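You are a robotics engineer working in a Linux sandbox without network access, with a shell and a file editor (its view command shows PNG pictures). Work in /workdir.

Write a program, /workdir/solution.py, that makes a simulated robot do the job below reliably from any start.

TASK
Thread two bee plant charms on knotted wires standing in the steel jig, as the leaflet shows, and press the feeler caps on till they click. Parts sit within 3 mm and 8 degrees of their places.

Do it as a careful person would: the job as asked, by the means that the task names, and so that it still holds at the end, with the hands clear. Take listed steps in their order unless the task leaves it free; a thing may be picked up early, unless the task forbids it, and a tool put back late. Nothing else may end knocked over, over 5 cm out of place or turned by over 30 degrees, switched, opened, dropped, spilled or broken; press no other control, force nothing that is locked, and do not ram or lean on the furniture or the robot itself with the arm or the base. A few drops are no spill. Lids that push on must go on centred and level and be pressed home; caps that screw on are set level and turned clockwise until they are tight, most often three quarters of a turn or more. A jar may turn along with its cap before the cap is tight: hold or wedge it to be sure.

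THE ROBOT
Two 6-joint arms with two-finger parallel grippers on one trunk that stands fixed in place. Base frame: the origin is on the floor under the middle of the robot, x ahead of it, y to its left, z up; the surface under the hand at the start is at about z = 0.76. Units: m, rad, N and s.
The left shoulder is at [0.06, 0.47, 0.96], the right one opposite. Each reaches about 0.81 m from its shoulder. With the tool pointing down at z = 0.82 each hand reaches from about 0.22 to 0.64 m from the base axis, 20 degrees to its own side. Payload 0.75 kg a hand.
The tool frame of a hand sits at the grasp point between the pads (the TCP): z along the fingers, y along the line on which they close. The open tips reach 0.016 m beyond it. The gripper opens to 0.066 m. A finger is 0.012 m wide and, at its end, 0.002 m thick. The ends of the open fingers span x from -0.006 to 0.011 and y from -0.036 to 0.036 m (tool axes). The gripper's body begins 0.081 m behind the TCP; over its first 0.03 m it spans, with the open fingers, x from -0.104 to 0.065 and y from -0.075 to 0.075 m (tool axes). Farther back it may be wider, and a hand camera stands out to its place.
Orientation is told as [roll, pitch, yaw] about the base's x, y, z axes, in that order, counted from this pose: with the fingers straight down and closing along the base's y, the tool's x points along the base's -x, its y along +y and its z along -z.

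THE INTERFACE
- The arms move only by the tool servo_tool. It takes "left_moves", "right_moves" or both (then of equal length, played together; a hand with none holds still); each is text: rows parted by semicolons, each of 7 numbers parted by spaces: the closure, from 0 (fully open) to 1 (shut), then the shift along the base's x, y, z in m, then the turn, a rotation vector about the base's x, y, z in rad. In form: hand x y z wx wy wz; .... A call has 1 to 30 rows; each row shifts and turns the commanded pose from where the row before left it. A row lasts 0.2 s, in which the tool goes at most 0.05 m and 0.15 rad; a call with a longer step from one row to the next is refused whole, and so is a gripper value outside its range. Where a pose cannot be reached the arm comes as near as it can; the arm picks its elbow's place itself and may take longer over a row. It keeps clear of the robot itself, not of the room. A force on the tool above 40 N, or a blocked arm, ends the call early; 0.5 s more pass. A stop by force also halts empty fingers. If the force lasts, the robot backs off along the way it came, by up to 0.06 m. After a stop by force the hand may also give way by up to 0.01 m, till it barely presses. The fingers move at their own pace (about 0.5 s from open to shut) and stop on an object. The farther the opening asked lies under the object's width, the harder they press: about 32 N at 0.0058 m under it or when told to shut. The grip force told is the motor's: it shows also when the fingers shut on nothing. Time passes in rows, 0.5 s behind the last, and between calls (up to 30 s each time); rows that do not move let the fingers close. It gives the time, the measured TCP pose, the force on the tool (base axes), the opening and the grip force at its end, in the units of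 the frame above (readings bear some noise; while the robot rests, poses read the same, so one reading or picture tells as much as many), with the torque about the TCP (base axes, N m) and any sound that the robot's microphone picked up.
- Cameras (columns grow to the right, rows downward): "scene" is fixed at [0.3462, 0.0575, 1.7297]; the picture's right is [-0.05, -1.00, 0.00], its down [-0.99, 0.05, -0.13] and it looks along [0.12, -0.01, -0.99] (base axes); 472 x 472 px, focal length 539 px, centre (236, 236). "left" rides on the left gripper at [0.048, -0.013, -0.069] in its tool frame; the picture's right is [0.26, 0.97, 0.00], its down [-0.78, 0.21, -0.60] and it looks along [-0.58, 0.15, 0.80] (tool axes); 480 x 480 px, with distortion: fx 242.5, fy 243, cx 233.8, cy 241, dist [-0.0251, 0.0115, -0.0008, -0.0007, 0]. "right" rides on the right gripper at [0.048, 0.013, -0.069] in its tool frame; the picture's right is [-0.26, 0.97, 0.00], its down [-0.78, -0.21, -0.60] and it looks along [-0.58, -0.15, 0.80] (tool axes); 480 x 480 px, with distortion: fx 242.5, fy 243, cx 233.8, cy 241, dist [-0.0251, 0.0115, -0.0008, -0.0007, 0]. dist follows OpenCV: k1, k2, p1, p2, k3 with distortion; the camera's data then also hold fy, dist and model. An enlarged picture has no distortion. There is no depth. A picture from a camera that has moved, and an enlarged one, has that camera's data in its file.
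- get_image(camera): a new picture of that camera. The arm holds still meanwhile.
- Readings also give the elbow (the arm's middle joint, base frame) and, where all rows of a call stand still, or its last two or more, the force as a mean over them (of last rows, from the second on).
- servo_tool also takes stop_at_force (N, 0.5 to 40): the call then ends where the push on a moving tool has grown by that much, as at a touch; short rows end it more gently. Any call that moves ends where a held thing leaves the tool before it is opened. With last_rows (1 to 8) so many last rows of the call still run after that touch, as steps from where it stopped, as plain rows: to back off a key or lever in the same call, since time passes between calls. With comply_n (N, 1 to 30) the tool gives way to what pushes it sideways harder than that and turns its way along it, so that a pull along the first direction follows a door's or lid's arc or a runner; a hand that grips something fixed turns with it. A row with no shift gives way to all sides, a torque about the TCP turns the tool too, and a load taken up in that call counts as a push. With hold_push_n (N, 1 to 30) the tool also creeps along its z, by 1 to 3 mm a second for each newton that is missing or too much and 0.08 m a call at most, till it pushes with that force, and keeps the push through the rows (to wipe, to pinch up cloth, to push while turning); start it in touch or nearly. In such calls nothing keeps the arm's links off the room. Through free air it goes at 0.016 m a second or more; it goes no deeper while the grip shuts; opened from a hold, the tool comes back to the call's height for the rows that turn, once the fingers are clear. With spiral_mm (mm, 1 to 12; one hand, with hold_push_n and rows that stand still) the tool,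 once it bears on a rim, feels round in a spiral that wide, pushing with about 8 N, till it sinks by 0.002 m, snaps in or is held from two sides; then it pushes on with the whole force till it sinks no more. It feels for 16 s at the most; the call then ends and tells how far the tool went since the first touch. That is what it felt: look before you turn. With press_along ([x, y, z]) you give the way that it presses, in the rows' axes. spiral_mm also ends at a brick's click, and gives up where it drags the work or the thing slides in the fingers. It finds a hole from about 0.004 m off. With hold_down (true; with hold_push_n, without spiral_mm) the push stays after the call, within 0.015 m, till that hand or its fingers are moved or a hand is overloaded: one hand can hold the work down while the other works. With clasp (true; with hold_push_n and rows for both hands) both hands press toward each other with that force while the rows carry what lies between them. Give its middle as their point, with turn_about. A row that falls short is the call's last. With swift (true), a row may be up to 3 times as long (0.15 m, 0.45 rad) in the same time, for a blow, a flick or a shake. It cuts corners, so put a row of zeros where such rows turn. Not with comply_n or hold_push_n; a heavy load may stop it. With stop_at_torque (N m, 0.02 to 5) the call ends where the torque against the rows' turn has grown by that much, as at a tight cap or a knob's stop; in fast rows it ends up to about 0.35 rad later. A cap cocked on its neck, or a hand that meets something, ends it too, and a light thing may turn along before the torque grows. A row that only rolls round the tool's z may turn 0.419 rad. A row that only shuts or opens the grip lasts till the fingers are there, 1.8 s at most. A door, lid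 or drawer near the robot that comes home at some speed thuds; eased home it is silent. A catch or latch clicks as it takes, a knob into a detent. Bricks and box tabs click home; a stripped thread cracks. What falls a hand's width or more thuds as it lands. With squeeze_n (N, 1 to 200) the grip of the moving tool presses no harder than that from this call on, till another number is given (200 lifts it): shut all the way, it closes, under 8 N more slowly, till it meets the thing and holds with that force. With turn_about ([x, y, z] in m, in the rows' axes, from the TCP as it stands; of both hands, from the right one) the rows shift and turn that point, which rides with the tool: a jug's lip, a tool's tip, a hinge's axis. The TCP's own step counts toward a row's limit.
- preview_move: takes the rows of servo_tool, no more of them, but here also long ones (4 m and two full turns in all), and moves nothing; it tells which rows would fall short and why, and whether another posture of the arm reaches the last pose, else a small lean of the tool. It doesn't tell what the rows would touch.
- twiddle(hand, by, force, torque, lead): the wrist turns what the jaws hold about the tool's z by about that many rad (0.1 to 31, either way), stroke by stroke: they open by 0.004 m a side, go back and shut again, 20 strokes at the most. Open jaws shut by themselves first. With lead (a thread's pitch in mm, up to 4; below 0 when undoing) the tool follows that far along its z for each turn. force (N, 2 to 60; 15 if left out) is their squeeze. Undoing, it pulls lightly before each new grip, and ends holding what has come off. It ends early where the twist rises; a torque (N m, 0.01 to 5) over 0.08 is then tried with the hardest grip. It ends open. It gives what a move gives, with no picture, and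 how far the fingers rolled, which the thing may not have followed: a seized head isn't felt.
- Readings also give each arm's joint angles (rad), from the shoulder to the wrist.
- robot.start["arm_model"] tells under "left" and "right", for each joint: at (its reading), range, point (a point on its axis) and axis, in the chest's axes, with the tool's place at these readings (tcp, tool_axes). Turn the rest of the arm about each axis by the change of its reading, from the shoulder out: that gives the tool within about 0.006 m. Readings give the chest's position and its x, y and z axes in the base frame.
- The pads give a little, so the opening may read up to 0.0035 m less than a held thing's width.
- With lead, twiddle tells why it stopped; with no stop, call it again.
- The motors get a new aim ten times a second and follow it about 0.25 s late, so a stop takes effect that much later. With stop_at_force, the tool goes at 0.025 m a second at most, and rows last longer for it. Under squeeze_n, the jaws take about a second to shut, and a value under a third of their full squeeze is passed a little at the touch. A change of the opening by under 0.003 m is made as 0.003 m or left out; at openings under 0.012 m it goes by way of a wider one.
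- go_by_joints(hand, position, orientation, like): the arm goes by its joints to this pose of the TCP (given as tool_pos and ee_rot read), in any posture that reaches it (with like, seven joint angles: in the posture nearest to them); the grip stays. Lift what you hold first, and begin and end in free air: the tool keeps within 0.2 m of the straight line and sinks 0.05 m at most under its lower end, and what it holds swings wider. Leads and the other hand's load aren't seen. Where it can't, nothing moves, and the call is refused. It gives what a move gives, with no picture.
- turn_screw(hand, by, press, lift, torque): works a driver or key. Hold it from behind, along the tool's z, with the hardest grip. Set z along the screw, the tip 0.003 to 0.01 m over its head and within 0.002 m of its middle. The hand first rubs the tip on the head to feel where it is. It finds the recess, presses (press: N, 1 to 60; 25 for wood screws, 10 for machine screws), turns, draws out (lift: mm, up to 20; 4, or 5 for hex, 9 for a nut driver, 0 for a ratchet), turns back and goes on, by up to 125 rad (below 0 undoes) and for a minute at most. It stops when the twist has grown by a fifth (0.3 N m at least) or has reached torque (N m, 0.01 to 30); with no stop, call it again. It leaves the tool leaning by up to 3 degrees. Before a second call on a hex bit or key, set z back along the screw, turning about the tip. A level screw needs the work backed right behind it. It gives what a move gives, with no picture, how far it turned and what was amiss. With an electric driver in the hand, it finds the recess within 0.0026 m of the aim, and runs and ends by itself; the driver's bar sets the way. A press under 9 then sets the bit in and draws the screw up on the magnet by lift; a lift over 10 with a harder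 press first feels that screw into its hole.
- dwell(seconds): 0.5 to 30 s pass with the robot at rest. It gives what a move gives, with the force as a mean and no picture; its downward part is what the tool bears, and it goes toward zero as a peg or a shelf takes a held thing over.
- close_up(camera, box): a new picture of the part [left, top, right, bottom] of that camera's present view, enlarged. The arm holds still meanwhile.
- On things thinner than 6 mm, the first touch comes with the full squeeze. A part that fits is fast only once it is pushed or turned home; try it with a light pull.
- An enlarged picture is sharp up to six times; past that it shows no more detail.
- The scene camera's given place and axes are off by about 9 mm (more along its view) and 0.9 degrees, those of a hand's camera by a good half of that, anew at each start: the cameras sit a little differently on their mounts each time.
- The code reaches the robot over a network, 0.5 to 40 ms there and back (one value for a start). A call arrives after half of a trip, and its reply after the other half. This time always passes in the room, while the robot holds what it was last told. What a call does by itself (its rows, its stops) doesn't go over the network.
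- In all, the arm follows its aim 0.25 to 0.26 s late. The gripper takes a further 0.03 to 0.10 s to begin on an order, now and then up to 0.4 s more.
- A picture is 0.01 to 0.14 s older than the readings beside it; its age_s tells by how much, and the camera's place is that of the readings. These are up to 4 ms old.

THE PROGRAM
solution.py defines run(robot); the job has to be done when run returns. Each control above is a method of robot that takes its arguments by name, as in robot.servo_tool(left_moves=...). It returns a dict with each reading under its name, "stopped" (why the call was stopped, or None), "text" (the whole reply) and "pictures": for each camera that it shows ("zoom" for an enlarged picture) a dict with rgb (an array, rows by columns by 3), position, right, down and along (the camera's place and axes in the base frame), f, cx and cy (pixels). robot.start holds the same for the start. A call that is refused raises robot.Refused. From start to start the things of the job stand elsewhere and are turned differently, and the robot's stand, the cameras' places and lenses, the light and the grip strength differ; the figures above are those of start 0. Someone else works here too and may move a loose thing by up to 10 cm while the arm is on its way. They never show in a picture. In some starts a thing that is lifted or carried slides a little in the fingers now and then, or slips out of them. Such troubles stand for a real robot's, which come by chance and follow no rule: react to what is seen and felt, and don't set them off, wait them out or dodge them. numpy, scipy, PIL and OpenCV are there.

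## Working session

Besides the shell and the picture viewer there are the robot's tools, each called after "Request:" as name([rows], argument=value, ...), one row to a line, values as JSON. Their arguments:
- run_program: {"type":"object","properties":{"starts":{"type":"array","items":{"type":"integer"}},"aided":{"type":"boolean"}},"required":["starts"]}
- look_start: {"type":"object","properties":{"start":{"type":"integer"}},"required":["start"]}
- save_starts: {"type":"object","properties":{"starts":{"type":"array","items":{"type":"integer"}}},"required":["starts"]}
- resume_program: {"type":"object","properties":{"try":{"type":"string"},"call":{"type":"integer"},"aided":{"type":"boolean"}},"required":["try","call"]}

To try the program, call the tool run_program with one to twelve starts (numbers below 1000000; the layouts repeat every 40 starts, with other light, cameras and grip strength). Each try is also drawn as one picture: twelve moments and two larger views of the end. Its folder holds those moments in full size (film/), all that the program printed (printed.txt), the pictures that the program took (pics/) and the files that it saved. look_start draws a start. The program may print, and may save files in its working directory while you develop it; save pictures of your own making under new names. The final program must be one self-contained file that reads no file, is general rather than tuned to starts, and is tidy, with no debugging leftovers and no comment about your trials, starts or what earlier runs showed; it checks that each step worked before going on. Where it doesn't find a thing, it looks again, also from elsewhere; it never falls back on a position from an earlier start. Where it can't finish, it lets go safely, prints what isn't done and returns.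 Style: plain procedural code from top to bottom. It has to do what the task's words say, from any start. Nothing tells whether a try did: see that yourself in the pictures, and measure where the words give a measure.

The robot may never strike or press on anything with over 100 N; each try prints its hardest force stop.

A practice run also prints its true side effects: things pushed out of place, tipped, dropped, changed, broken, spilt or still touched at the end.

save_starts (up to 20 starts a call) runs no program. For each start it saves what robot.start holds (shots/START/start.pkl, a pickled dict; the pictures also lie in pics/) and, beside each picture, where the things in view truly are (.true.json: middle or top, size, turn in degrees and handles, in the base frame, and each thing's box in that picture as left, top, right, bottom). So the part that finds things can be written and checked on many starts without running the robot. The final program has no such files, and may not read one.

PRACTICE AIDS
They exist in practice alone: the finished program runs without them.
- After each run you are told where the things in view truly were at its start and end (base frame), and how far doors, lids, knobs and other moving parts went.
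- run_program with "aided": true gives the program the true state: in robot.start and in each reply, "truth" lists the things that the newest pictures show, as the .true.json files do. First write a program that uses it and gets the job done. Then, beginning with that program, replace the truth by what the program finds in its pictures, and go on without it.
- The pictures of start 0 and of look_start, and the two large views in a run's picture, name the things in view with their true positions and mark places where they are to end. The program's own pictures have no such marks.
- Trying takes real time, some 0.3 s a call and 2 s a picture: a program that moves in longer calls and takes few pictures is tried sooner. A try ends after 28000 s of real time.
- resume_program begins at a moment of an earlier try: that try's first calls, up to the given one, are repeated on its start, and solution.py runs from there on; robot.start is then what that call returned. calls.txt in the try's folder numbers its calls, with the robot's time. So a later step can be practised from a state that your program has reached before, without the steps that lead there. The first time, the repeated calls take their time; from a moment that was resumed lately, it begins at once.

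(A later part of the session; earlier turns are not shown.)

```bash
cd /workdir; cat src/10_base.py
```

```text
"""Threads two bee charms on the wires of the jig and presses their caps on.

Lengths are in mm, angles in rad unless a name or comment says degrees. The world frame
lies on the table under the middle of the pin board: x away from the robot, y along the
board, z up. Poses are 4 x 4 matrices.
"""
import cv2
import numpy as np
from scipy.spatial import ConvexHull
from scipy.spatial.transform import Rotation

HANDS = ("left", "right")
SIDE = {"left": 1, "right": -1}
OTHER = {"left": "right", "right": "left"}
UP = np.array([0.0, 0.0, 1.0])
RNG = np.random.default_rng(0)

# What is known of the robot and the bench; run() fills it.
STATE = {}
ARM = {}


# ---------------------------------------------------------------- geometry

def unit(v):
    v = np.asarray(v, float)
    return v / (np.linalg.norm(v, axis=-1, keepdims=True) + 1e-12)


def length(v):
    return np.linalg.norm(v, axis=-1)


def frame(rotation=np.eye(3), place=(0, 0, 0)):
    rotation, place = np.asarray(rotation, float), np.asarray(place, float)
    pose = np.zeros(np.broadcast_shapes(rotation.shape[:-2], place.shape[:-1]) + (4, 4))
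    pose[..., :3, :3], pose[..., :3, 3], pose[..., 3, 3] = rotation, place, 1
    return pose


def shift(place):
    return frame(np.eye(3), place)


def spin(axis, angle):
    """Turn about the x, y or z axis (0, 1, 2)."""
    angle = np.asarray(angle, float)
    pose = np.tile(np.eye(4), angle.shape + (1, 1))
    a, b = (axis + 1) % 3, (axis + 2) % 3
    pose[..., a, a] = pose[..., b, b] = np.cos(angle)
    pose[..., b, a], pose[..., a, b] = np.sin(angle), -np.sin(angle)
    return pose


def inverse(pose):
    back = np.swapaxes(pose[..., :3, :3], -1, -2)
    return frame(back, -(back @ pose[..., :3, 3:])[..., 0])


def carry(pose, points):
    """Points given in a pose's frame, in the frame around it."""
    points = np.asarray(points, float)
    if points.ndim == 1:
        return pose[..., :3, :3] @ points + pose[..., :3, 3]
    return points @ np.swapaxes(pose[..., :3, :3], -1, -2) + pose[..., None, :3, 3]


def nudged(pose, twist):
    """The pose turned about its own origin by twist[:3] and shifted by twist[3:]."""
    return frame(Rotation.from_rotvec(twist[:3]).as_matrix() @ pose[:3, :3], pose[:3, 3] + twist[3:])


def twist_between(start, end):
    turn = Rotation.from_matrix(end[:3, :3] @ start[:3, :3].T).as_rotvec()
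    return np.r_[turn, end[:3, 3] - start[:3, 3]]


def yaw_of(pose):
    return np.arctan2(pose[..., 1, 0], pose[..., 0, 0])


def pointing(place, heading, lean, roll=0):
    """Tool pose with the fingers leaning from straight down toward a heading (degrees)."""
    heading, lean, roll = np.radians(heading), np.radians(lean), np.radians(roll)
    return shift(place) @ spin(2, heading) @ spin(1, np.pi - lean) @ spin(2, roll)


# ---------------------------------------------------------------- kinematics

SHOULDER = np.array([60.0, 470.0, 960.0])
UPPER_ARM = np.array([59.55, 0.0, 300.0])
FOREARM, WRIST = 300.0, 199.8
# The elbow stays bent and the wrist keeps to one side of its straight position.
JOINT_LOW = np.array([-3.0, -1.7, 0.45, -2.95, 0.3, -2.95])
JOINT_HIGH = np.array([3.0, 1.17, 2.9, 2.95, 2.1, 2.95])
# Half the play of each joint: how far its aim can run ahead before friction lets it follow.
PLAY = np.array([2.4, 14.5, 7.5, 2.8, 3.6, 3.0]) * 1e-3
TREMOR = np.array([0.9, 1.3, 2.2, 1.6, 1.3, 2.0]) * 1e-3  # the scatter of the motors' aims
STIFFNESS = np.array([200.0, 260.0, 280.0, 70.0, 125.0, 70.0]) * 1e3  # N mm for each rad


def links(hand, joints):
    """Poses of the elbow, the wrist and the tool in the robot's base frame, by the drawing."""
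    q, side = np.moveaxis(np.asarray(joints, float), -1, 0), SIDE[hand]
    elbow = shift(SHOULDER * [1, side, 1]) @ spin(2, -side * q[0]) @ spin(1, q[1]) @ shift(UPPER_ARM) @ spin(1, q[2])
    wrist = elbow @ shift(FOREARM * UP) @ spin(2, -side * q[3]) @ spin(1, q[4])
    return elbow, wrist, wrist @ spin(2, -side * q[5]) @ shift(WRIST * UP)


def solve_joints(hand, tool):
    """The inverse of links(); NaN where the wrist is out of reach."""
    side, upper = SIDE[hand], length(UPPER_ARM)
    wrist = carry(tool, -WRIST * UP) - SHOULDER * [1, side, 1]
    heading = np.arctan2(wrist[..., 1], wrist[..., 0])
    cosine = (length(wrist) ** 2 - upper ** 2 - FOREARM ** 2) / (2 * upper * FOREARM)
    bend = np.arccos(np.where(np.abs(cosine) < 1, cosine, np.nan))
    crank = np.arctan2(UPPER_ARM[0], UPPER_ARM[2])
    lift = (np.arctan2(length(wrist[..., :2]), wrist[..., 2]) - crank
            - np.arctan2(FOREARM * np.sin(bend), upper + FOREARM * cosine))
    m = spin(1, -lift - bend - crank) @ spin(2, -heading) @ tool
    return np.stack([-side * heading, lift, bend + crank, -side * np.arctan2(m[..., 1, 2], m[..., 0, 2]),
                     np.arccos(np.clip(m[..., 2, 2], -1, 1)), -side * np.arctan2(m[..., 2, 1], -m[..., 2, 0])], -1)


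def jacobian(hand, joints):
    """Turn and shift of the tool (rows) for each joint (columns), in the base frame."""
    tools = links(hand, joints + np.vstack([np.zeros(6), np.eye(6) * 1e-6]))[2]
    return np.array([twist_between(tools[0], moved) for moved in tools[1:]]).T / 1e-6


def tool_pose(hand, joints=None):
    """Where the tool truly is in the world at these joint readings (default: now)."""
    arm = ARM[hand]
    return arm["base"] @ links(hand, (arm["joints"] if joints is None else joints) + arm["offsets"])[2]


def shoulder_of(hand):
    return carry(ARM[hand]["base"], SHOULDER * [1, SIDE[hand], 1])


def joints_for(hand, tool, beyond=0.0):
    """Joint readings that put the tool at a world pose; NaN where there are none in range, or a little beyond it."""
    joints = solve_joints(hand, inverse(ARM[hand]["base"]) @ tool) - ARM[hand]["offsets"]
    return np.where(((joints > JOINT_LOW - beyond) & (joints < JOINT_HIGH + beyond)).all(-1, keepdims=True), joints, np.nan)


def sag(hand, joints):
    """How far each joint hangs beyond its aim under the arm's weight, and its play there."""
    wrist = links(hand, joints)[1][..., :2, 3] - SHOULDER[:2] * [1, SIDE[hand]]
    load = length(wrist)[..., None] / 510 * np.eye(6)[1] + (1 - np.eye(6)[1])
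    return np.array([0, 19.0, 9.0, 0, 0, 0]) * 1e-3 * load, ARM[hand]["play"] * load


# ---------------------------------------------------------------- moving the arms

def take_readings(reply):
    """Merges the joint and tool readings of a reply, and notes sounds and whether a held part is gone."""
    STATE["reply"] = reply
    STATE["heard"] += str(reply.get("heard", ""))
    for hand in HANDS:
        arm = ARM[hand]
        joints = np.delete(np.array(reply[hand + "_joint angles"], float), 2)
        read = frame(Rotation.from_euler("xyz", reply[hand + "_ee_rot"]).as_matrix(),
                     np.array(reply[hand + "_tool_pos"]) * 1e3) @ spin(1, np.pi)
        weight = np.repeat([0.53 / 0.8, 0.53e-3 / 0.12], 3)
        rows = np.vstack([jacobian(hand, joints) * weight[:, None], np.eye(6)])
        gap = twist_between(links(hand, joints)[2], read) * weight
        arm["joints"] = joints + np.linalg.lstsq(rows, np.r_[gap, np.zeros(6)], rcond=None)[0]
        arm["opening"] = reply[hand + "_opening"] * 1e3
        if arm["held"] and arm["opening"] < arm["held"]["width"] - 2.5:
            log("LOST", arm["held"]["kind"], arm["opening"])  #DEV
            forget(arm["held"])
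            arm["held"] = None
        if arm["held"]:
            arm["held"]["pose"] = tool_pose(hand) @ arm["held"]["grip"]


def all_but(thing):
    return [other for other in STATE["things"] if other is not thing]


def forget(thing):
    STATE["things"] = all_but(thing)


def settle_aim(hand):
    """After a long move the motors' aims are known only to lie within the joints' play."""
    arm = ARM[hand]
    hang, play = sag(hand, arm["joints"])
    rest = arm["joints"] - hang
    arm["aim"] = rest + np.clip(arm.get("aim", rest) - rest, -play, play)
    arm["unsure"][:, 0, 0], arm["unsure"][:, 0, 1], arm["unsure"][:, 1, 0] = (0.5 * play + 1e-3) ** 2, 0, 0


def learn_play(hand, moved):
    """A joint that has just moved trails its aim by its play: a Kalman step for the aim and the play."""
    arm = ARM[hand]
    hang, play = sag(hand, arm["joints"])
    slack = arm["aim"] + hang - arm["joints"]
    way = np.where(np.abs(moved) > 1.3e-3, np.sign(moved), np.sign(slack) * (np.abs(slack) > play))
    arm["unsure"][:, 0, 0] += 0.7e-3 ** 2
    for joint in np.flatnonzero(way):
        row = np.array([1, -way[joint] * play[joint] / arm["play"][joint]])
        spread, surprise = arm["unsure"][joint] @ row, way[joint] * play[joint] - slack[joint]
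        variance = row @ spread + TREMOR[joint] ** 2
        gain = spread / variance / (1 + (surprise ** 2 / variance / 7) ** 2)
        arm["aim"][joint] += gain[0] * surprise
        arm["play"][joint] = np.clip(arm["play"][joint] + gain[1] * surprise, 0.6 * PLAY[joint], 1.7 * PLAY[joint])
        arm["unsure"][joint] -= np.outer(gain, spread)


def send_rows(hand, twists, **options):
    """Plays up to 30 rows of turns and shifts (base frame). False if the robot stopped them."""
    text = ";".join("%.4f %.6f %.6f %.6f %.6f %.6f %.6f" % (ARM[hand]["closure"], *row[3:] / 1e3, *row[:3]) for row in twists)
    reply = STATE["robot"].servo_tool(**{hand + "_moves": text}, **options)
    take_readings(reply)
    if reply["stopped"]:
        ARM[hand]["aim"] = ARM[hand]["joints"].copy()
        settle_aim(hand)
    TRACE.append((hand, np.array(twists).sum(0), ARM[hand]["aim"].copy(), ARM[hand]["joints"], reply["clock"], reply["stopped"], np.r_[reply[hand + "_force"], reply[hand + "_torque"]], ARM[hand]["opening"], reply[hand + "_finger_force"]))  #DEV
    note(hand, reply)  #DEV
    return not reply["stopped"]


def send_aims(hand, aims):
    """Takes the motors' aims through these joint angles, one row for each."""
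    tools = links(hand, np.vstack([ARM[hand]["aim"], aims]))[2]
    rows = [twist_between(a, b) for a, b in zip(tools, tools[1:])]
    parts = [int(max(length(row[3:]) / 48, length(row[:3]) / 0.145)) + 1 for row in rows]
    ARM[hand]["aim"] = np.array(aims[-1])
    return send_rows(hand, ([row / n for row, n in zip(rows, parts) for _ in range(n)] + [np.zeros(6)])[:30])


def relax(hand):
    """Takes the aims back to where the arm is, so that it no longer presses on anything."""
    rest = ARM[hand]["joints"] - sag(hand, ARM[hand]["joints"])[0]
    send_aims(hand, np.linspace(ARM[hand]["aim"], rest, int(np.abs(rest - ARM[hand]["aim"]).max() / 0.02) + 2)[1:])
    settle_aim(hand)


def follow(hand, corners, pace=30.0):
    """Runs along straight lines in joint space, aiming past sag and play. Pace is in mm a row."""
    arm, path = ARM[hand], [ARM[hand]["joints"]]
    for corner in corners:
        tools = links(hand, np.linspace(path[-1], corner, 9))[2]
        steps = np.array([twist_between(a, b) for a, b in zip(tools, tools[1:])])
        count = 8 * max(length(steps[:, :3]).max() / 0.1, length(steps[:, 3:]).max() / pace,
                        np.abs(corner - path[-1]).max() / 8 / 0.15)
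        path += list(np.linspace(path[-1], corner, int(np.ceil(count)) + 1)[1:])
    path = np.array(path)
    hang, play = sag(hand, path[1:])
    aims = path[1:] - hang + play * np.tanh(np.diff(path, axis=0) / 5e-4)
    for first in range(0, len(aims), 24):
        wanted = path[:first + 25][-1]
        done = send_aims(hand, aims[first:first + 24]) and np.abs(arm["joints"] - wanted).max() < 0.06
        if not done and pushed(hand, 7):
            relax(hand)
        settle_aim(hand)
        if not done:
            log("fell short", hand, arm["joints"], wanted, STATE["reply"]["text"][:300])  #DEV
            return False
    return True


def pushed(hand, by=5.0):
    """Whether the force on the tool is more than the joints' friction explains, which is mostly level."""
    return length(np.multiply(STATE["reply"][hand + "_force"], [0.4, 0.4, 1])) > by


def tip_slopes(hand, tip):
    """Where a tool point is in the world, and how far it goes for each joint's turn."""
    places = carry(tool_pose(hand, ARM[hand]["joints"] + np.vstack([np.zeros(6), np.eye(6) * 1e-6])), tip)
    return places[0], (places[1:] - places[0]) / 1e-6


def step_to(hand, tip, goal, heading):
    """One pure shift of the aim that brings a tool point on along a heading, toward a world goal.

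    Turns are taken in coarse jumps, so fine moves only shift. The shift is chosen by trying many
    against the joints' play and the scatter of the motors' aims.
    """
    arm, before = ARM[hand], ARM[hand]["joints"]
    hang, play = sag(hand, before)
    per_shift = arm["base"][:3, :3] @ np.linalg.inv(jacobian(hand, arm["aim"]))[:, 3:].T
    place, per_joint = tip_slopes(hand, tip)
    scatter = RNG.normal(0, 0.5, (12, 1, 3)) @ per_shift + RNG.normal(0, 1, (12, 1, 6)) * np.sqrt(arm["unsure"][:, 0, 0])
    slacks = arm["aim"] + hang - before + np.vstack([scatter, -scatter])
    best, least = goal - place, 0.8 * (goal - place) @ heading
    for spread, count in ((4.0, 500), (1.5, 200), (0.6, 150), (0.25, 80)):
        shifts = best + np.vstack([np.zeros(3), RNG.normal(0, spread, (count, 3))])
        shifts += np.outer(np.maximum(least - shifts @ heading, 0), heading)
        ahead = slacks + shifts @ per_shift
        miss = (ahead - np.clip(ahead, -play, play)) @ per_joint + place - goal
        cost = (miss ** 2).sum(-1) - 0.5 * miss[..., 2] ** 2 - 0.4 * (miss @ heading) ** 2
        best = shifts[(cost.mean(0) + 0.002 * length(shifts) ** 2).argmin()]
    best = best @ arm["base"][:3, :3]
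    aim = solve_joints(hand, shift(best) @ links(hand, arm["aim"])[2])
    if np.isnan(aim).any():
        return False
    arm["aim"], count = aim, int(length(best) / 5) + 1
    done = send_rows(hand, [np.r_[0, 0, 0, best / count]] * count + [np.zeros(6)])
    if not pushed(hand, 4):
        learn_play(hand, arm["joints"] - before)
    return done


def glide(hand, tip, goal, stride=4.0, within=1.0, heading=None):
    """Brings a tool point to a world goal in small steps that never turn back. False if it is held up.

    It comes along the given heading, or else straight from where it is.
    """
    heading = unit(goal - carry(tool_pose(hand), tip) if heading is None else heading)
    for _ in range(int(length(goal - carry(tool_pose(hand), tip)) / stride) + 14):
        left = (goal - carry(tool_pose(hand), tip)) @ heading
        log("    glide", carry(tool_pose(hand), tip) - goal + left * heading, round(left, 1), STATE["reply"][hand + "_force"])  #DEV
        if left < within:
            return True
        ahead = goal - heading * (left - left / np.ceil(left / stride))
        if not step_to(hand, tip, ahead, heading) or pushed(hand):
            break
    return (goal - carry(tool_pose(hand), tip)) @ heading < within


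def set_fingers(hand, opening, squeeze=200):
    ARM[hand]["closure"] = float(np.clip(1 - opening / 66, 0, 1))
    send_rows(hand, [np.zeros(6)] * 2, squeeze_n=squeeze)
```

```bash
cd /workdir; cat src/20_camera.py
```

```text
# ---------------------------------------------------------------- pictures

def camera_frame(picture):
    left, _, right = np.linalg.svd(np.array([picture["right"], picture["down"], picture["along"]]).T)
    return frame(left @ right, np.array(picture["position"]) * 1e3)


def make_view(picture, pose):
    return dict(rgb=np.asarray(picture["rgb"], np.float32), pose=pose, f=picture["f"],
                centre=np.array([picture["cx"], picture["cy"]]) - 0.5)


def camera_pose(hand):
    return tool_pose(hand) @ ARM[hand]["mount"]


def project(view, points):
    local = carry(inverse(view["pose"]), points)
    return local[..., :2] / np.maximum(local[..., 2:], 1) * view["f"] + view["centre"]


def rays(view, pixels):
    """World directions through pixels, scaled to a depth of one."""
    flat = (np.asarray(pixels, float) - view["centre"]) / view["f"]
    return np.concatenate([flat, np.ones_like(flat[..., :1])], -1) @ view["pose"][:3, :3].T


def look(camera, at=None, span=60.0, slack=0.5):
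    """An undistorted picture: the whole view, or about span mm across around a world point.

    Its slack is how many mm things may show aside from where the camera's pose puts them.
    """
    whole = STATE["robot"].start["pictures"][camera]
    size, pose = whole["rgb"].shape[0], camera_pose(camera)
    middle, half = np.full(2, size / 2), size / 2
    if at is not None:
        local = carry(inverse(pose), at)
        half = np.clip(span / 2 / max(local[2], 1) * whole["f"], size / 12, size / 2)
        middle = np.clip(project(make_view(whole, pose), at), half, size - half)
    box = [float(edge) for edge in np.r_[middle - half, middle + half]]
    view = make_view(STATE["robot"].close_up(camera=camera, box=box)["pictures"]["zoom"], pose)
    view.update(camera=camera, slack=slack, slopes=tone_slopes(view["rgb"], 1.1),
                arms={hand: (ARM[hand]["joints"], ARM[hand]["opening"]) for hand in HANDS})
    keep(view)  #DEV
    return view


def sample(image, pixels):
    """Interpolates a grey or colour image; the border goes on outside it."""
    flat = np.float32(pixels).reshape(-1, pixels.shape[-2] if pixels.ndim > 2 else 1, 2)
    values = cv2.remap(image, flat, None, cv2.INTER_LINEAR, borderMode=cv2.BORDER_REPLICATE)
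    return values.reshape(pixels.shape[:-1] + image.shape[2:])


def in_picture(view, pixels, border=3):
    return ((pixels > border) & (pixels < len(view["rgb"]) - 1 - border)).all(-1)


def peak(scores, places):
    """Place and height of the highest score in each row, between the samples."""
    index, row = scores[:, 1:-1].argmax(1) + 1, np.arange(len(scores))
    before, top, after = scores[row, index - 1], scores[row, index], scores[row, index + 1]
    bend = np.clip((before - after) / (2 * (before - 2 * top + after) - 1e-9), -1, 1)
    return places[index] + bend * (places[1] - places[0]), top


def pixel_slopes(view, points, normals):
    """How many pixels each point moves along its picture normal for 1 mm along each world axis."""
    local = carry(inverse(view["pose"]), points)
    inward = -(normals * local[:, :2]).sum(1, keepdims=True) / local[:, 2:]
    return np.hstack([normals, inward]) @ view["pose"][:3, :3].T * view["f"] / local[:, 2:]


# ---------------------------------------------------------------- the board, and calibration on it

TABLE_HEIGHT = 760.0
CALIBRATION_POSES = (
    (-130, 90, 250, -10, 0, 0), (-120, 130, 190, -5, 35, 0), (-150, 40, 180, -20, 15, 35), (-40, 190, 185, -85, 30, -10),
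    (-110, 220, 200, -60, -10, -30), (20, 120, 230, -50, 35, 130), (10, 90, 230, -35, 35, -130), (-60, 60, 190, -50, 25, 10))


def blueness(view):
    return cv2.GaussianBlur(view["rgb"][..., 2] - view["rgb"][..., 0], (0, 0), 0.7)


def find_board(pictures):
    """Rough pose of the board in the base frame, from its blue mat."""
    grid = np.stack(np.meshgrid(np.arange(200, 850, 5.0), np.arange(-500, 500, 5.0), [TABLE_HEIGHT + MAT_TOP]), -1)[:, :, 0]
    votes = np.zeros(grid.shape[:2], np.float32)
    for camera, picture in pictures.items():
        view = make_view(picture, camera_frame(picture))
        pixels = project(view, grid)
        blue, bright = sample(blueness(view), pixels) > 25, sample(view["rgb"].max(2), pixels) > 70
        votes += np.where(blue, 1, -0.5 * bright) * in_picture(view, pixels) * (1 if camera == "scene" else 0.3)
    best = (-np.inf, None)
    for yaw in np.radians(np.arange(-40, 41, 2)):
        local = np.abs(carry(spin(2, -yaw), grid[:91, :91] - grid[45, 45])[..., :2]) - MAT
        mat = np.where(local.max(-1) < 0, 1, -1.0 * (local.max(-1) < 25)).astype(np.float32)
        fit = cv2.filter2D(votes, -1, mat, borderType=cv2.BORDER_CONSTANT)
        if fit.max() > best[0]:
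            place = grid[np.unravel_index(fit.argmax(), fit.shape)]
            best = (fit.max(), shift(place - MAT_TOP * UP) @ spin(2, yaw))
    return best[1]


def board_edges():
    """Points on the edges of the mat and of the jig's top: place, direction, way to the blue side, on the mat."""
    rows = []
    for pose, half, height, way in ((np.eye(4), MAT, MAT_TOP, -1), (STATE["jig"], JIG, JIG_TOP, 1)):
        for across in (0, 1):
            out, along = pose[:3, across], pose[:3, 1 - across]
            for side in (-1, 1):
                for run in np.arange(2, 2 * half[1 - across], 4.5) - half[1 - across]:
                    place = carry(pose, height * UP) + out * side * half[across] + along * run
                    rows.append(np.r_[place, along, out * side * way, way < 0])
    rows = np.array(rows)
    return rows[:, :3], rows[:, 3:6], rows[:, 6:9], rows[:, 9] > 0


def rising_edge(image, usable, pixels, normals, reach):
    places = np.arange(-reach - 1.5, reach + 1.6, 0.5)
    line = pixels[:, None] + places[:, None] * normals[:, None]
    values = sample(image, line)
    rise = (values[:, 4:] - values[:, :-4]) * (in_picture(dict(rgb=image), line) & (sample(usable, line) > 0.9))[:, 2:-2]
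    return peak(rise, places[2:-2])


def fit_board(view, reaches):
    """Camera pose from the board's edges, a matrix that whitens its error, and how many points fit; None if too few do."""
    view, start = dict(view), view["pose"]
    points, along, to_blue, on_mat = board_edges()
    blue, not_red = blueness(view), cv2.GaussianBlur(-view["rgb"][..., 0], (0, 0), 0.5)
    dark = (cv2.GaussianBlur(view["rgb"].max(2), (0, 0), 1) < 62) & (blue < 12)
    usable = 1 - cv2.dilate(np.float32(dark), np.ones((7, 7)))
    for reach in reaches:
        pixels = project(view, points)
        normals = unit(project(view, points + along * 0.1) - pixels)[:, ::-1] * [-1, 1]
        normals *= np.sign(((project(view, points + to_blue * 0.1) - pixels) * normals).sum(1))[:, None]
        gap, rise = rising_edge(blue, usable, pixels, normals, reach)
        good = (rise > np.where(on_mat, 35, 14)) & (on_mat | (reach < 15))
        good &= carry(inverse(view["pose"]), points)[:, 2] > 20
        if reach <= 3:
            sharper, rise = rising_edge(not_red, usable, pixels, normals, reach)
            good, gap = good & (rise > 10) & (np.abs(sharper - gap) < 1.2), sharper
        if good.sum() < 40:
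            return None
        seen, normals = (pixels + gap[:, None] * normals)[good], normals[good]
        for slack in (3, 3, 1, 1, 1, 1):
            miss = ((seen - project(view, points[good])) * normals).sum(1)
            slopes = pixel_slopes(view, points[good], normals)
            rows = -np.hstack([np.cross(points[good] - view["pose"][:3, 3], slopes), slopes])
            scale = max(0.4, 0.15 * reach) * slack
            weight = 1 / (1 + (miss / scale) ** 2) ** 2
            prior = np.diag(np.repeat([0.08, 15.0], 3) ** -2) * scale ** 2 * (10 if reach > 5 else 0.1)
            normal = rows.T @ (rows * weight[:, None]) + prior
            pull = rows.T @ (weight * miss) - prior @ twist_between(start, view["pose"])
            view["pose"] = nudged(view["pose"], np.linalg.solve(normal, pull))
    fitting = np.abs(miss) < 0.8
    if fitting.sum() < 40 or fitting.mean() < 0.7:
        return None
    covariance = np.linalg.inv(normal) * 0.8 ** 2 + np.diag(np.repeat([1.5e-3, 0.4], 3) ** 2)
    return view["pose"], np.linalg.inv(np.linalg.cholesky(covariance)), fitting.sum()


def search_board(view):
    """Like fit_board(), for a camera that may be some centimetres from where it is thought to be."""
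    fits = [fit_board(dict(view, pose=shift([x, y, 0]) @ view["pose"]), (30, 20, 12, 6, 3, 2)) for x in (0, -25, 25) for y in (0, -40, 40)]
    fits = [fit for fit in fits if fit]
    return next((fit for fit in fits if fit[2] > max(other[2] for other in fits) - 8), None)


def calibrate(hand, sightings, drawn_base, drawn_mount, pad_seen=None):
    """Fits joint offsets, the arm's base and the camera's mount to sightings: joints and a fit of the board."""
    spread = np.r_[0.03, 0.03, 0.03, 0.05, 0.05, 0.08, 0.01, 0.01, 0.04, 20, 20, 6, 0.008, 0.008, 0.008, 5, 5, 5]
    joints = np.array([sighting[0] for sighting in sightings])
    shoulder = shift(SHOULDER * [1, SIDE[hand], 1])

    def misses(scaled):
        values = scaled * spread
        ARM[hand].update(offsets=values[:6], mount=nudged(drawn_mount, values[12:]),
                         base=nudged(drawn_base @ shoulder, values[6:12]) @ inverse(shoulder))
        cameras = tool_pose(hand, joints) @ ARM[hand]["mount"]
        pad = np.zeros(3) if pad_seen is None else (carry(ARM[hand]["mount"], pad_seen) - PAD) / [0.15, 0.05, 0.25]
        return np.array([whiten @ twist_between(camera, seen) for camera, (_, seen, whiten, _) in zip(cameras, sightings)]
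                        + [np.r_[pad, 0, 0, 0]])

    scaled, trust = np.zeros(18), np.ones((len(sightings) + 1, 1))
    for _ in range(6):
        miss = misses(scaled)
        rows = np.array([((misses(scaled + step) - miss) * trust).ravel() for step in np.eye(18) * 1e-4]).T / 1e-4
        scaled -= np.linalg.solve(rows.T @ rows + np.eye(18), rows.T @ (miss * trust).ravel() + scaled)
        trust = 1 / np.sqrt(1 + (length(misses(scaled))[:, None] / 5) ** 2)
    return length(misses(scaled))[:-1]


def find_pad(hand, views):
    """Where the middle of the pads lies in the camera's frame, from the outline of the fingers."""
    SHAPES["fingers"] = fingers_shape(ARM[hand]["opening"])
    aloft = shift(600 * UP)
    copies = [dict(view, pose=aloft @ ARM[hand]["mount"], arms={}, slack=0.01) for view in views]
    fit = refine("fingers", aloft @ shift(PAD), copies, (0.002, 0.002, 0.002, 2, 2, 2), reaches=(2.5, 2.5, 1.5, 1, 0.7, 0.7))
    log("pad", hand, fit["pose"][:3, 3] - 600 * UP - PAD, round(fit["score"], 2))  #DEV
    return carry(inverse(copies[0]["pose"]), fit["pose"][:3, 3])


def calibrate_arm(hand):
    """Looks at the board from several postures and fits the arm's true geometry. Returns the views."""
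    drawn, views, sightings = (ARM[hand]["base"], ARM[hand]["mount"]), [], []
    shape_fingers(hand, 66)
    for row in CALIBRATION_POSES:
        if not travel(hand, posture(hand, *row)):
            log("calibration pose left out", hand, row)  #DEV
            continue
        views.append(look(hand))
        fit = search_board(views[-1]) if len(sightings) < 4 else fit_board(views[-1], (12, 6, 3, 2))
        if fit:
            sightings.append((ARM[hand]["joints"], *fit))
            calibrate(hand, sightings, *drawn)
    sightings = []
    for view in views:
        view["pose"] = tool_pose(hand, view["arms"][hand][0]) @ ARM[hand]["mount"]
        fit = fit_board(view, (12, 6, 3, 2))
        if fit:
            sightings.append((view["arms"][hand][0], *fit))
            view["pose"] = fit[0]
    miss = calibrate(hand, sightings, *drawn, find_pad(hand, views)) if sightings else np.zeros(0)
    log("calibrated", hand, len(views), miss.round(1), (ARM[hand]["offsets"] * 1e3).round(0), twist_between(drawn[1], ARM[hand]["mount"]) * [1e3, 1e3, 1e3, 1, 1, 1])  #DEV
    return views if (miss < 8).sum() >= 4 else None


def calibrate_arms():
    """Calibrates both arms on the board. Returns their views, or None if it isn't seen well enough."""
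    for _ in range(3):
        for hand in HANDS * 2:
            park(hand)
        base, views = inverse(find_board(STATE["robot"].get_image(camera="scene")["pictures"])), []
        log("board", base[:3, 3], "was", ARM["left"]["base"][:3, 3])  #DEV
        for hand in HANDS:
            park(OTHER[hand])
            ARM[hand]["base"] = base
            views.append(calibrate_arm(hand))
            base = ARM[hand]["base"]
        log("shoulders", shoulder_of("left"), shoulder_of("right"))  #DEV
        if all(views) and abs(length(shoulder_of("left") - shoulder_of("right")) - 2 * SHOULDER[1]) < 15:
            return views[0] + views[1]
    return None


def wake(robot):
    """Takes the first readings and a first guess at where the board and the cameras are."""
    STATE.clear()
    STATE.update(robot=robot, things=[], capped=[], in_vain={}, heard="", jig=shift([*JIG_MIDDLE, 0]), table=np.eye(4))
    pictures = robot.start["pictures"]
    base = inverse(find_board(pictures))
    for hand in HANDS:
        ARM[hand] = dict(base=base, offsets=np.zeros(6), closure=0.0, held=None, sweep=[], play=PLAY.copy(),
                         unsure=np.array([np.diag([0, (share * play) ** 2]) for play, share in zip(PLAY, (0.3, 0.1, 0.1, 0.2, 0.15, 0.2))]))
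    take_readings(robot.start)
    for hand in HANDS:
        settle_aim(hand)
        ARM[hand]["mount"] = inverse(links(hand, ARM[hand]["joints"])[2]) @ camera_frame(pictures[hand])


# ---------------------------------------------------------------- places to look from

def effort(hand, joints):
    """How far postures are from the present one, with a surcharge near the ends of the joints' ranges."""
    room = np.minimum(joints - JOINT_LOW, JOINT_HIGH - joints)
    return np.abs(joints - ARM[hand]["joints"]) @ [1, 1, 1, 0.4, 0.5, 0.3] + 8 * np.maximum(0.2 - room, 0).sum(-1)


def viewpoints(hand, at, size, distances, elevations, count=14000):
    """Random free postures from which neither arm hides a thing of some size from a hand's camera, and the cameras' places."""
    arm, other, draw = ARM[hand], ARM[OTHER[hand]], lambda low, high: RNG.uniform(low, high, count)
    distance, aside = draw(*distances), np.radians(draw(-4, 42))
    sight = shift(at) @ spin(2, draw(-np.pi, np.pi)) @ spin(1, np.radians(90 + draw(*elevations)))
    tools = (sight @ shift(-np.outer(distance, UP)) @ spin(2, RNG.vonmises(0, 1.0, count)) @ spin(1, aside)
             @ shift(-arm["mount"][:3, 3]))
    joints = joints_for(hand, tools)
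    fingers = np.array(finger_balls(arm["opening"]))
    offsets = fingers[:, :3] - arm["mount"][:3, 3]
    toward = np.c_[-np.sin(aside), np.zeros(count), np.cos(aside)]
    ahead, local = toward @ offsets.T, toward @ arm["mount"][:3, :3]
    off_line = np.sqrt(np.maximum(length(offsets) ** 2 - ahead ** 2, 0)) - fingers[:, 3]
    usable = ~np.isnan(joints[:, 0]) & (off_line > ahead / distance[:, None] * size / 2).all(1)
    usable &= np.arctan(np.abs(local[:, :2]).max(1) / local[:, 2]) + 0.65 * size / distance < 0.76
    joints, cameras = joints[usable], (tools[usable] @ arm["mount"])[:, :3, 3]
    if len(joints):
        centres, radii = arm_balls(OTHER[hand], other["joints"], other["opening"])
        line = at + (cameras - at)[:, None] * np.linspace(0.15, 0.9, 16)[:, None]
        usable = gaps(line, np.zeros(1), boxes(centres[radii > 9], 0, radii[radii > 9])).min(1) > 5
        usable &= clearance(hand, joints, arm["opening"], obstacles(hand)) > 12
        joints, cameras = joints[usable], cameras[usable]
    return joints, cameras


def place_camera(hand, marks, size, distances, elevations, dislike, without):
    """Brings a hand's camera to where it sees some world points. dislike() is a cost for the side that it looks from."""
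    at, other = marks.mean(0), OTHER[hand]
    shape_fingers(hand, 66)
    joints, cameras = viewpoints(hand, at, size, distances, elevations)
    cost = 0.25 * effort(hand, joints) + length(cameras - at) / 100 + dislike(unit(cameras - at))
    solids = screens(dict(camera=hand, arms={other: (ARM[other]["joints"], ARM[other]["opening"])}), without)
    choices = np.argsort(cost)[:500]
    cost = cost[choices] + [6 * hidden(cameras[choice], marks, solids).any(1).mean() for choice in choices]
    return any(travel(hand, joints[choice]) for choice in choices[np.argsort(cost)[:24:6]])
```

```bash
cd /workdir; cat src/30_fit.py
```

```text
# ---------------------------------------------------------------- fitting shapes to pictures

CHANCE, SURE = 0.3, 0.55  # the edge scores that clutter reaches, and from which a fit is believed


def scale_at(view, point):
    """Pixels to the millimetre."""
    return view["f"] / max(carry(inverse(view["pose"]), point)[2], 10)


def moved_view(view, offset, at):
    """The view with all things showing aside by an offset, which is in mm at a world point."""
    return dict(view, centre=view["centre"] + offset * scale_at(view, at))


def tone_slopes(rgb, blur):
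    """Slopes of brightness and warmth along the rows, then down the columns."""
    logs = np.log(cv2.GaussianBlur(rgb, (0, 0), blur) + 10)
    tones = logs @ np.float32([[0.33, 0.5], [0.33, 0.5], [0.33, -1]])
    return np.dstack([cv2.Sobel(tones, -1, 1, 0, scale=0.125), cv2.Sobel(tones, -1, 0, 1, scale=0.125)])


def edge_strength(slopes, normals, contrast):
    """How strong an edge with these outward normals and this contrast is."""
    across = slopes[..., :2] * normals[..., :1] + slopes[..., 2:] * normals[..., 1:]
    along = slopes[..., 2:] * normals[..., :1] - slopes[..., :2] * normals[..., 1:]
    signed = -(across * contrast).sum(-1) - 1.2 * np.abs((along * contrast).sum(-1))
    return np.maximum(np.where(np.any(contrast, -1), signed, 0.7 * (length(across) - 1.2 * length(along))), 0)


def near_screens(view, kind, pose, without, reach):
    """Those screens of a view that come near a part."""
    balls = load_balls(kind, pose)
    solids = screens(view, without)
    grown = [planes - [0, 0, 0, reach + balls[:, 3].max()] for planes in solids]
    return [planes for planes, near in zip(solids, hidden(view["pose"][:3, 3], balls[:, :3], grown).any(0)) if near]


def outline(view, shape, pose, solids, spacing):
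    """The visible outline: world points, pixels, outward normals in the picture, and the piece of each."""
    rows, seen_from = [], inverse(view["pose"]) @ pose
    for number, (points, _, _) in enumerate(shape["pieces"]):
        local = carry(seen_from, points)
        flat = local[:, :2] * (max(seen_from[2, 3], 10) / np.maximum(local[:, 2:], 10))
        loop = cv2.convexHull(np.float32(flat), returnPoints=False)[:, 0]
        ahead = np.r_[loop[1:], loop[0]]
        sides = flat[ahead] - flat[loop]
        lengths = np.hypot(*sides.T) + 1e-9
        run = np.cumsum(lengths)
        at = np.arange(spacing / 2, run[-1], spacing)
        side = np.searchsorted(run, at)
        share = ((run[side] - at) / lengths[side])[:, None]
        rows.append(np.hstack([points[loop[side]] * share + points[ahead[side]] * (1 - share),
                               sides[side, ::-1] * [1, -1] / lengths[side, None], np.full((len(at), 1), number)]))
    rows = np.vstack(rows)
    points = carry(pose, rows[:, :3])
    pixels = project(view, points)
    solids = solids + [moved_planes(pose, planes) for planes in shape["solids"]]
    shown = in_picture(view, pixels) & ~hidden(view["pose"][:3, 3], points, solids).any(1)
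    return points[shown], pixels[shown], rows[shown, 3:5], rows[shown, 5].astype(int)


def edge_maps(view, at, half, contrasts, slack):
    """Edge scores around a point at 3 px/mm, for each contrast and 16 directions, spread by slack mm."""
    step, size = scale_at(view, at) / 3, int(6 * half)
    corner = project(view, at) - step * size / 2
    grid = corner + step * np.stack(np.meshgrid(np.arange(size), np.arange(size)), -1)
    slopes = tone_slopes(sample(cv2.GaussianBlur(view["rgb"], (0, 0), 0.4 * step), grid), 0.5)
    maps = []
    for contrast in contrasts:
        for angle in np.arange(16) * np.pi / 8:
            strength = edge_strength(slopes, np.float32([np.cos(angle), np.sin(angle)]), np.float32(contrast))
            score = strength / (strength + 0.04)
            for _ in range(int(3 * slack)):
                score = np.maximum(score, cv2.dilate(score, np.ones((3, 3))) * (1 - 0.12 / slack))
            maps.append(score - cv2.blur(score, (31, 31)) * 0.5 - CHANCE / 2)
    return np.array(maps), corner, step


def search(kind, guesses, views, reach, without, rounds):
    """The best poses of a part near some guesses at one place, and the best guess of each tilt. Shifts go up to reach."""
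    shape, at = SHAPES[kind], guesses[0][:3, 3]
    contrasts = sorted({contrast for _, contrast, _ in shape["pieces"]})
    layers = np.array([16 * contrasts.index(contrast) for _, contrast, _ in shape["pieces"]])
    weights = np.array([weight for _, _, weight in shape["pieces"]], np.float32)
    shifts = np.stack(np.meshgrid(*[np.linspace(-far, far, 2 * int(far / 0.7) + 1) for far in reach]), -1).reshape(-1, 3)
    half = max(length(points).max() for points, _, _ in shape["pieces"]) + 1.5 * length(reach) + 6
    tables = []
    for view in views:
        maps, corner, step = edge_maps(view, at, half, contrasts, 1.2)
        moves = np.round((project(view, at + shifts) - project(view, at)) / step / 2) @ [2, 2 * maps.shape[2]]
        moves, which = np.unique(moves.astype(int), return_inverse=True)
        tables.append((view, near_screens(view, kind, guesses[0], without, 20), maps, corner, step, moves, which))

    def tried(pose):
        pose, total = frame(pose[:3, :3], at), -0.3 * length(shifts / (np.array(reach) + 0.1)) ** 2
        for view, solids, maps, corner, step, moves, which in tables:
            _, pixels, normals, pieces = outline(view, shape, pose, solids, 1.0)
            layer = layers[pieces] + np.round(np.arctan2(normals[:, 1], normals[:, 0]) * 8 / np.pi).astype(int) % 16
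            places = np.round((pixels - corner) / step).astype(int) @ [1, maps.shape[2]] + layer * maps[0].size
            total = total + (weights[pieces] @ maps.take(places[:, None] + moves, mode="clip"))[which]
        return total.max(), shift(shifts[total.argmax()]) @ pose

    found = sorted((tried(guess) for guess in guesses), key=lambda trial: -trial[0])
    by_tilt = {round(pose[2, 2], 1): pose for _, pose in found[::-1]}
    for count, spread in rounds:
        found = sorted(found, key=lambda trial: -trial[0])[:count]
        for number in range(len(found)):
            for _ in range(12 if spread else 0):
                trial = tried(nudged(found[number][1], np.r_[RNG.normal(0, spread, 3), 0, 0, 0]))
                found[number] = max(found[number], trial, key=lambda trial: trial[0])
    return [pose for _, pose in found] + list(by_tilt.values())


def eye_evidence(pose, view, offset, solids):
    """What speaks for or against a head's pose: whether its eyes, where they face the camera, are lighter than the bead."""
    total, solids = 0, solids + [moved_planes(pose, planes) for planes in SHAPES["head"]["solids"]]
    for eye in pose @ EYES:
        facing, marks = unit(view["pose"][:3, 3] - eye[:3, 3]) @ eye[:3, 2], carry(eye, turned([(0.4, 0.7), (-0.3, 2.5)], 12))
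        pixels = project(view, marks) + offset * scale_at(view, eye[:3, 3])
        shown = (in_picture(view, pixels) & ~hidden(view["pose"][:3, 3], marks, solids).any(1)).reshape(2, -1).all(0)
        inside, around = np.log(sample(view["rgb"], pixels).mean(-1) + 10).reshape(2, -1)
        if facing > 0.3 and shown.sum() > 3:
            lighter = np.clip((np.median((inside - around)[shown]) - 0.55 * facing) / 0.2, -1.5, 1)
            total += 14 * shown.mean() * min(facing / 0.3 - 1, 1) * lighter
    return total


def refine(kind, pose, views, spread=(0.15, 0.15, 0.15, 3, 3, 3), without=(), reaches=(1.2, 1.2, 0.8, 0.8, 0.5, 0.35, 0.35)):
    """Draws a part's outline onto the nearest edges. Each view may be off by its slack.

    Returns the pose, the mean edge score in all and in each view, how much outline each view shows, the
    evidence over chance in all and for each piece, and the views' offsets.
    """
    shape, start, offsets = SHAPES[kind], pose, np.zeros((len(views), 2))
    contrasts, weights = (np.array([piece[column] for piece in shape["pieces"]]) for column in (1, 2))
    solids = [near_screens(view, kind, pose, without, 3) for view in views]
    prior = np.r_[spread, np.repeat([view["slack"] for view in views], 2)] ** -2.0
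    for reach in reaches:
        rows, gaps_seen, trust, scores, counts, owners = [], [], [], [], [], []
        for number, view in enumerate(views):
            points, pixels, normals, pieces = outline(view, shape, pose, solids[number], 0.4)
            if len(points) == 0:
                continue
            scale, places = scale_at(view, pose[:3, 3]), np.linspace(-reach, reach, 25)
            line = pixels[:, None] + scale * (offsets[number] + places[:, None] * normals[:, None])
            strength = edge_strength(sample(view["slopes"], line), normals[:, None], contrasts[pieces, None])
            gap, best = peak(np.sqrt(strength) * np.exp(-0.7 * (places / reach) ** 2), places)
            slopes = pixel_slopes(view, points, normals) / scale
            rows.append(np.hstack([np.cross(points - pose[:3, 3], slopes), slopes, np.kron(np.eye(len(views))[number], normals)]))
            gaps_seen.append(gap)
            trust.append(weights[pieces] * best ** 2 / (best ** 2 + 0.02))
            nearby = strength[:, np.abs(places) <= max(0.15, 1 / scale)].max(1)
            scores.append(nearby / (nearby + 0.012))
            counts.append(weights[pieces] * 0.4)
            owners.append(np.c_[pieces, np.full(len(pieces), number)])
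        if not rows:
            nothing = np.zeros(len(views))
            return dict(pose=start, score=0.0, evidence=0.0, offsets=offsets, eyes=0, shown=nothing, scores=nothing, pieces=0 * weights)
        rows, gap, trust, scores, counts, owners = (np.concatenate(part) for part in (rows, gaps_seen, trust, scores, counts, owners))
        change, so_far = np.zeros(len(prior)), np.r_[twist_between(start, pose), offsets.ravel()]
        for width in (1.0, 0.5, 0.35, 0.35):
            weight = trust / (1 + ((gap - rows @ change) / (width * reach)) ** 2) ** 2 / 0.4 ** 2
            normal = rows.T @ (rows * weight[:, None]) + np.diag(prior)
            change = np.linalg.solve(normal, rows.T @ (weight * gap) - prior * so_far)
        pose, offsets = nudged(pose, change[:6]), offsets + change[6:].reshape(-1, 2)
    shown = np.bincount(owners[:, 1], counts, len(views))
    eyes = sum(eye_evidence(pose, *seen) for seen in zip(views, offsets, solids) if kind == "head")
    return dict(pose=pose, score=scores @ counts / counts.sum(), evidence=(scores - CHANCE) @ counts + eyes, offsets=offsets, eyes=eyes,
                shown=shown, scores=np.bincount(owners[:, 1], scores * counts, len(views)) / (shown + 1),
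                pieces=np.bincount(owners[:, 0], (scores - CHANCE) * counts, len(weights)))


def believed(fit, evidence=60):
    return fit["score"] > SURE and fit["evidence"] > evidence


def borne_out(fit, score):
    """Whether each view that should show a fair length of the outline does so."""
    return ((fit["scores"] > score) | (fit["shown"] < 7)).all()


def shown_by_all(fit, shown):
    """Whether every view shows some mm of the outline clearly."""
    return fit["score"] > SURE and (fit["scores"] > 0.5).all() and (fit["shown"] > shown).all()


def best_fit(fits):
    return max(fits, key=lambda fit: fit["evidence"])


def resting_turns(kind):
    """The ways in which a part may stand or lie."""
    tilts, steps = {"wings": ((0, 20, 90, 110, 180, -20, -90, -110), 12), "cap": ((0, 80, 105, 130, -80, -105, -130), 9),
                    "tail": ((0, 60, 100, 180, -60, -100), 6), "head": ((0, 90, 180, -90), 6)}.get(kind, ((0, 90), 8))
    turns = [spin(2, yaw) @ spin(1, np.radians(tilt)) for tilt in tilts
             for yaw in np.arange(steps if tilt % 180 or kind in ("wings", "cap") else 1) * np.pi / steps]
    return [turn @ spin(2, angle) for turn in turns for angle in np.arange(12 if kind == "head" else 1) * np.pi / 6]


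def respun(kind, fit, views, without, flips, bias=0):
    """A fit, or one that is better by a bias with the part turned about its own axis or end for end.

    One eye of a head is easily taken for the other. The lead of the result is its evidence over that.
    """
    def fitted(poses):
        return best_fit(refine(kind, pose, views, without=without) for pose in poses)

    def mistaken(fit):
        return fitted(fit["pose"] @ spin(2, [EYE_GAP, -EYE_GAP]))

    spins = np.arange(24 if kind in ("head", "cap") else 1) * np.pi / 12
    spun = [fit["pose"] @ spin(2, angle) @ spin(0, flip) for angle in spins for flip in flips]
    other = fitted(search(kind, spun, views, (1.5, 1.5, 1.5), without, ((6, 0.07),)))
    if kind == "head":
        other = best_fit([other, mistaken(other), mistaken(fit)])
    fit = other if other["evidence"] > fit["evidence"] + bias else fit
    return dict(fit, lead=fit["evidence"] - mistaken(fit)["evidence"] if kind == "head" else np.inf)


def identify(kind, place, views, reach, without, upright):
    """The pose of a part that is near a place, upright or else turned in any way."""
    guesses = [shift(place) @ turn for turn in resting_turns(kind) if turn[2, 2] > 0.99 or not upright]
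    guesses = search(kind, guesses, views, reach, without, ((4, 0.1),) if upright else ((12, 0.15), (4, 0.07)))
    fit = best_fit(refine(kind, guess, views, without=without) for guess in guesses)
    return respun(kind, fit, views, without, (0,) if upright and kind == "head" else (0, np.pi))


def refit(thing, views, reach, turn, pose=None):
    """The pose of a thing that may have shifted by up to reach, and turned by about turn, from its last or a given pose."""
    kind, pose = thing["kind"], thing["pose"] if pose is None else pose
    if kind == "wire":
        guesses, spread = [shift(place) @ pose for place in ring_places(reach, 1.2)], (turn / 4, turn / 4, 0.001, reach, reach, reach)
    else:
        turns = [nudged(pose, np.r_[way * turn, 0, 0, 0]) for way in np.vstack([np.eye(3), -np.eye(3)]) if turn > 0.12]
        guesses = [pose] + search(kind, [pose] + turns, views, (reach,) * 3, [thing], ((1 + len(turns) // 2, turn / 1.5),))
        spread = (turn,) * 3 + (reach / 2,) * 3
    fit = best_fit(refine(kind, guess, views, spread, [thing]) for guess in guesses)
    if kind in ROUND:
        fit["pose"] = fit["pose"] @ spin(2, -yaw_of(inverse(pose) @ fit["pose"]))
    mark(views, kind, fit); log("  refit", kind, show(fit["pose"]), twist_between(pose, fit["pose"]) * [57, 57, 57, 1, 1, 1], fit["scores"], round(fit["evidence"]))  #DEV
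    return fit


def ring_places(reach, spacing):
    """Level shifts that cover a disc."""
    return np.vstack([np.zeros(3)] + [turned([(0, ring * spacing)], 6 * ring) for ring in range(1, round(reach / spacing) + 1)])


def wire_aside(wire, view, reach):
    """The level direction across a view, and how far along it a standing wire's foot and top show from where they were."""
    pose, places = wire["pose"], np.arange(-reach - 3, reach + 3.1, 0.2)
    across = unit(np.cross(UP, view["pose"][:3, 3] - pose[:3, 3]))
    ends = np.stack(np.meshgrid(np.arange(-2.4, 2.5, 0.4), np.arange(-reach, reach + 0.1, 0.2)), -1).reshape(-1, 2)
    points, _, normals, _ = outline(view, SHAPES["wire"], pose, near_screens(view, "wire", pose, [wire], 3), 0.5)
    if len(points) == 0:
        return across, np.zeros(2)
    pixels = project(view, points[:, None] + places[:, None] * across)
    strength = edge_strength(sample(view["slopes"], pixels), normals[:, None], np.zeros(2)) * in_picture(view, pixels)
    down = -carry(inverse(pose), points)[:, 2] / (WIRE - 25)
    columns = np.round((ends @ [down, 1 - down] - places[0]) / 0.2).astype(int).clip(0, len(places) - 1)
    total = (strength / (strength + 0.012))[np.arange(len(points)), columns].sum(1) - ((ends / [1.5, reach / 2]) ** 2).sum(1)
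    return across, ends[total.argmax()]


def fit_wire(wire, views, reach):
    """The pose of a standing wire whose top may have leant over by up to reach since it was last seen."""
    across, aside = (np.array(column) for column in zip(*[wire_aside(wire, view, reach) for view in views]))
    foot, top = np.linalg.solve(across.T @ across + 0.01 * np.eye(3), across.T @ aside).T
    guess = nudged(wire["pose"], np.r_[np.cross(UP, top - foot) / (WIRE - 25), top])
    fit = best_fit(refine("wire", guess @ shift(rise * UP), views, (0.008, 0.008, 0.001, 1, 1, 0.7), [wire], (0.8, 0.6, 0.4, 0.3))
                   for rise in (0, -1.3, 1.3, -2.6, 2.6, 3.9))
    mark(views, "wire", fit); log("  wire", show(fit["pose"]), fit["scores"], fit["shown"], round(fit["evidence"]))  #DEV
    return fit


def fit_jig(views, reach):
    """The pose of the jig, which may have slid by up to reach since it was last seen."""
    guesses = [STATE["jig"] @ spin(2, angle) for angle in np.arange(-reach, reach + 0.1, 2) / 100]
    guesses = [STATE["jig"]] + search("jig", guesses, views, (reach, reach, 0), (), ((3, 0),))
    fit = best_fit(refine("jig", guess, views, (1e-4, 1e-4, 0.03, 2, 2, 0.3)) for guess in guesses)
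    mark(views, "jig", fit); log("  jig", show(fit["pose"]), fit["scores"], round(fit["evidence"]))  #DEV
    return fit


def aligned(view, holder, witness=None):
    """The view with its camera moved so that the other hand's fingers show where that hand's joints put them.

    Where they fit in several places, a witness may decide: a held part whose pose is known.
    """
    def candidate(guess):
        fit = refine("fingers", guess, [bare], (1e-3,) * 3 + (1.5,) * 3)
        moved = (fit["pose"] - pads)[:3, 3] @ (np.eye(3) - np.outer(sight, sight))
        shifted = dict(view, pose=shift(-moved) @ view["pose"], slack=0.25 if fit["score"] > 0.5 else 0.8)
        support = refine(witness["kind"], witness["pose"], [shifted], (1e-3,) * 6, [witness], (0.6, 0.35))["evidence"] if witness else 0
        return fit["evidence"] + 0.5 * support - 0.4 * moved @ moved, shifted

    SHAPES["fingers"] = fingers_shape(ARM[holder]["opening"])
    pads, bare = tool_pose(holder) @ shift(PAD), dict(view, slack=0.01, arms={view["camera"]: view["arms"][view["camera"]]})
    sight = unit(pads[:3, 3] - view["pose"][:3, 3])
    guesses = list(shift(ring_places(1.5, 1.5) @ view["pose"][:3, :3].T) @ pads) + search("fingers", [pads], [bare], (3.5, 3.5, 3.5), (), ())[:1]
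    evidence, shifted = max(map(candidate, guesses), key=lambda trial: trial[0])
    log("  aligned", view["pose"][:3, 3] - shifted["pose"][:3, 3], shifted["slack"], round(evidence))  #DEV
    if evidence > 8: realign(view, shifted["pose"])  #DEV
    return shifted if evidence > 8 else dict(view, slack=1.2)
```

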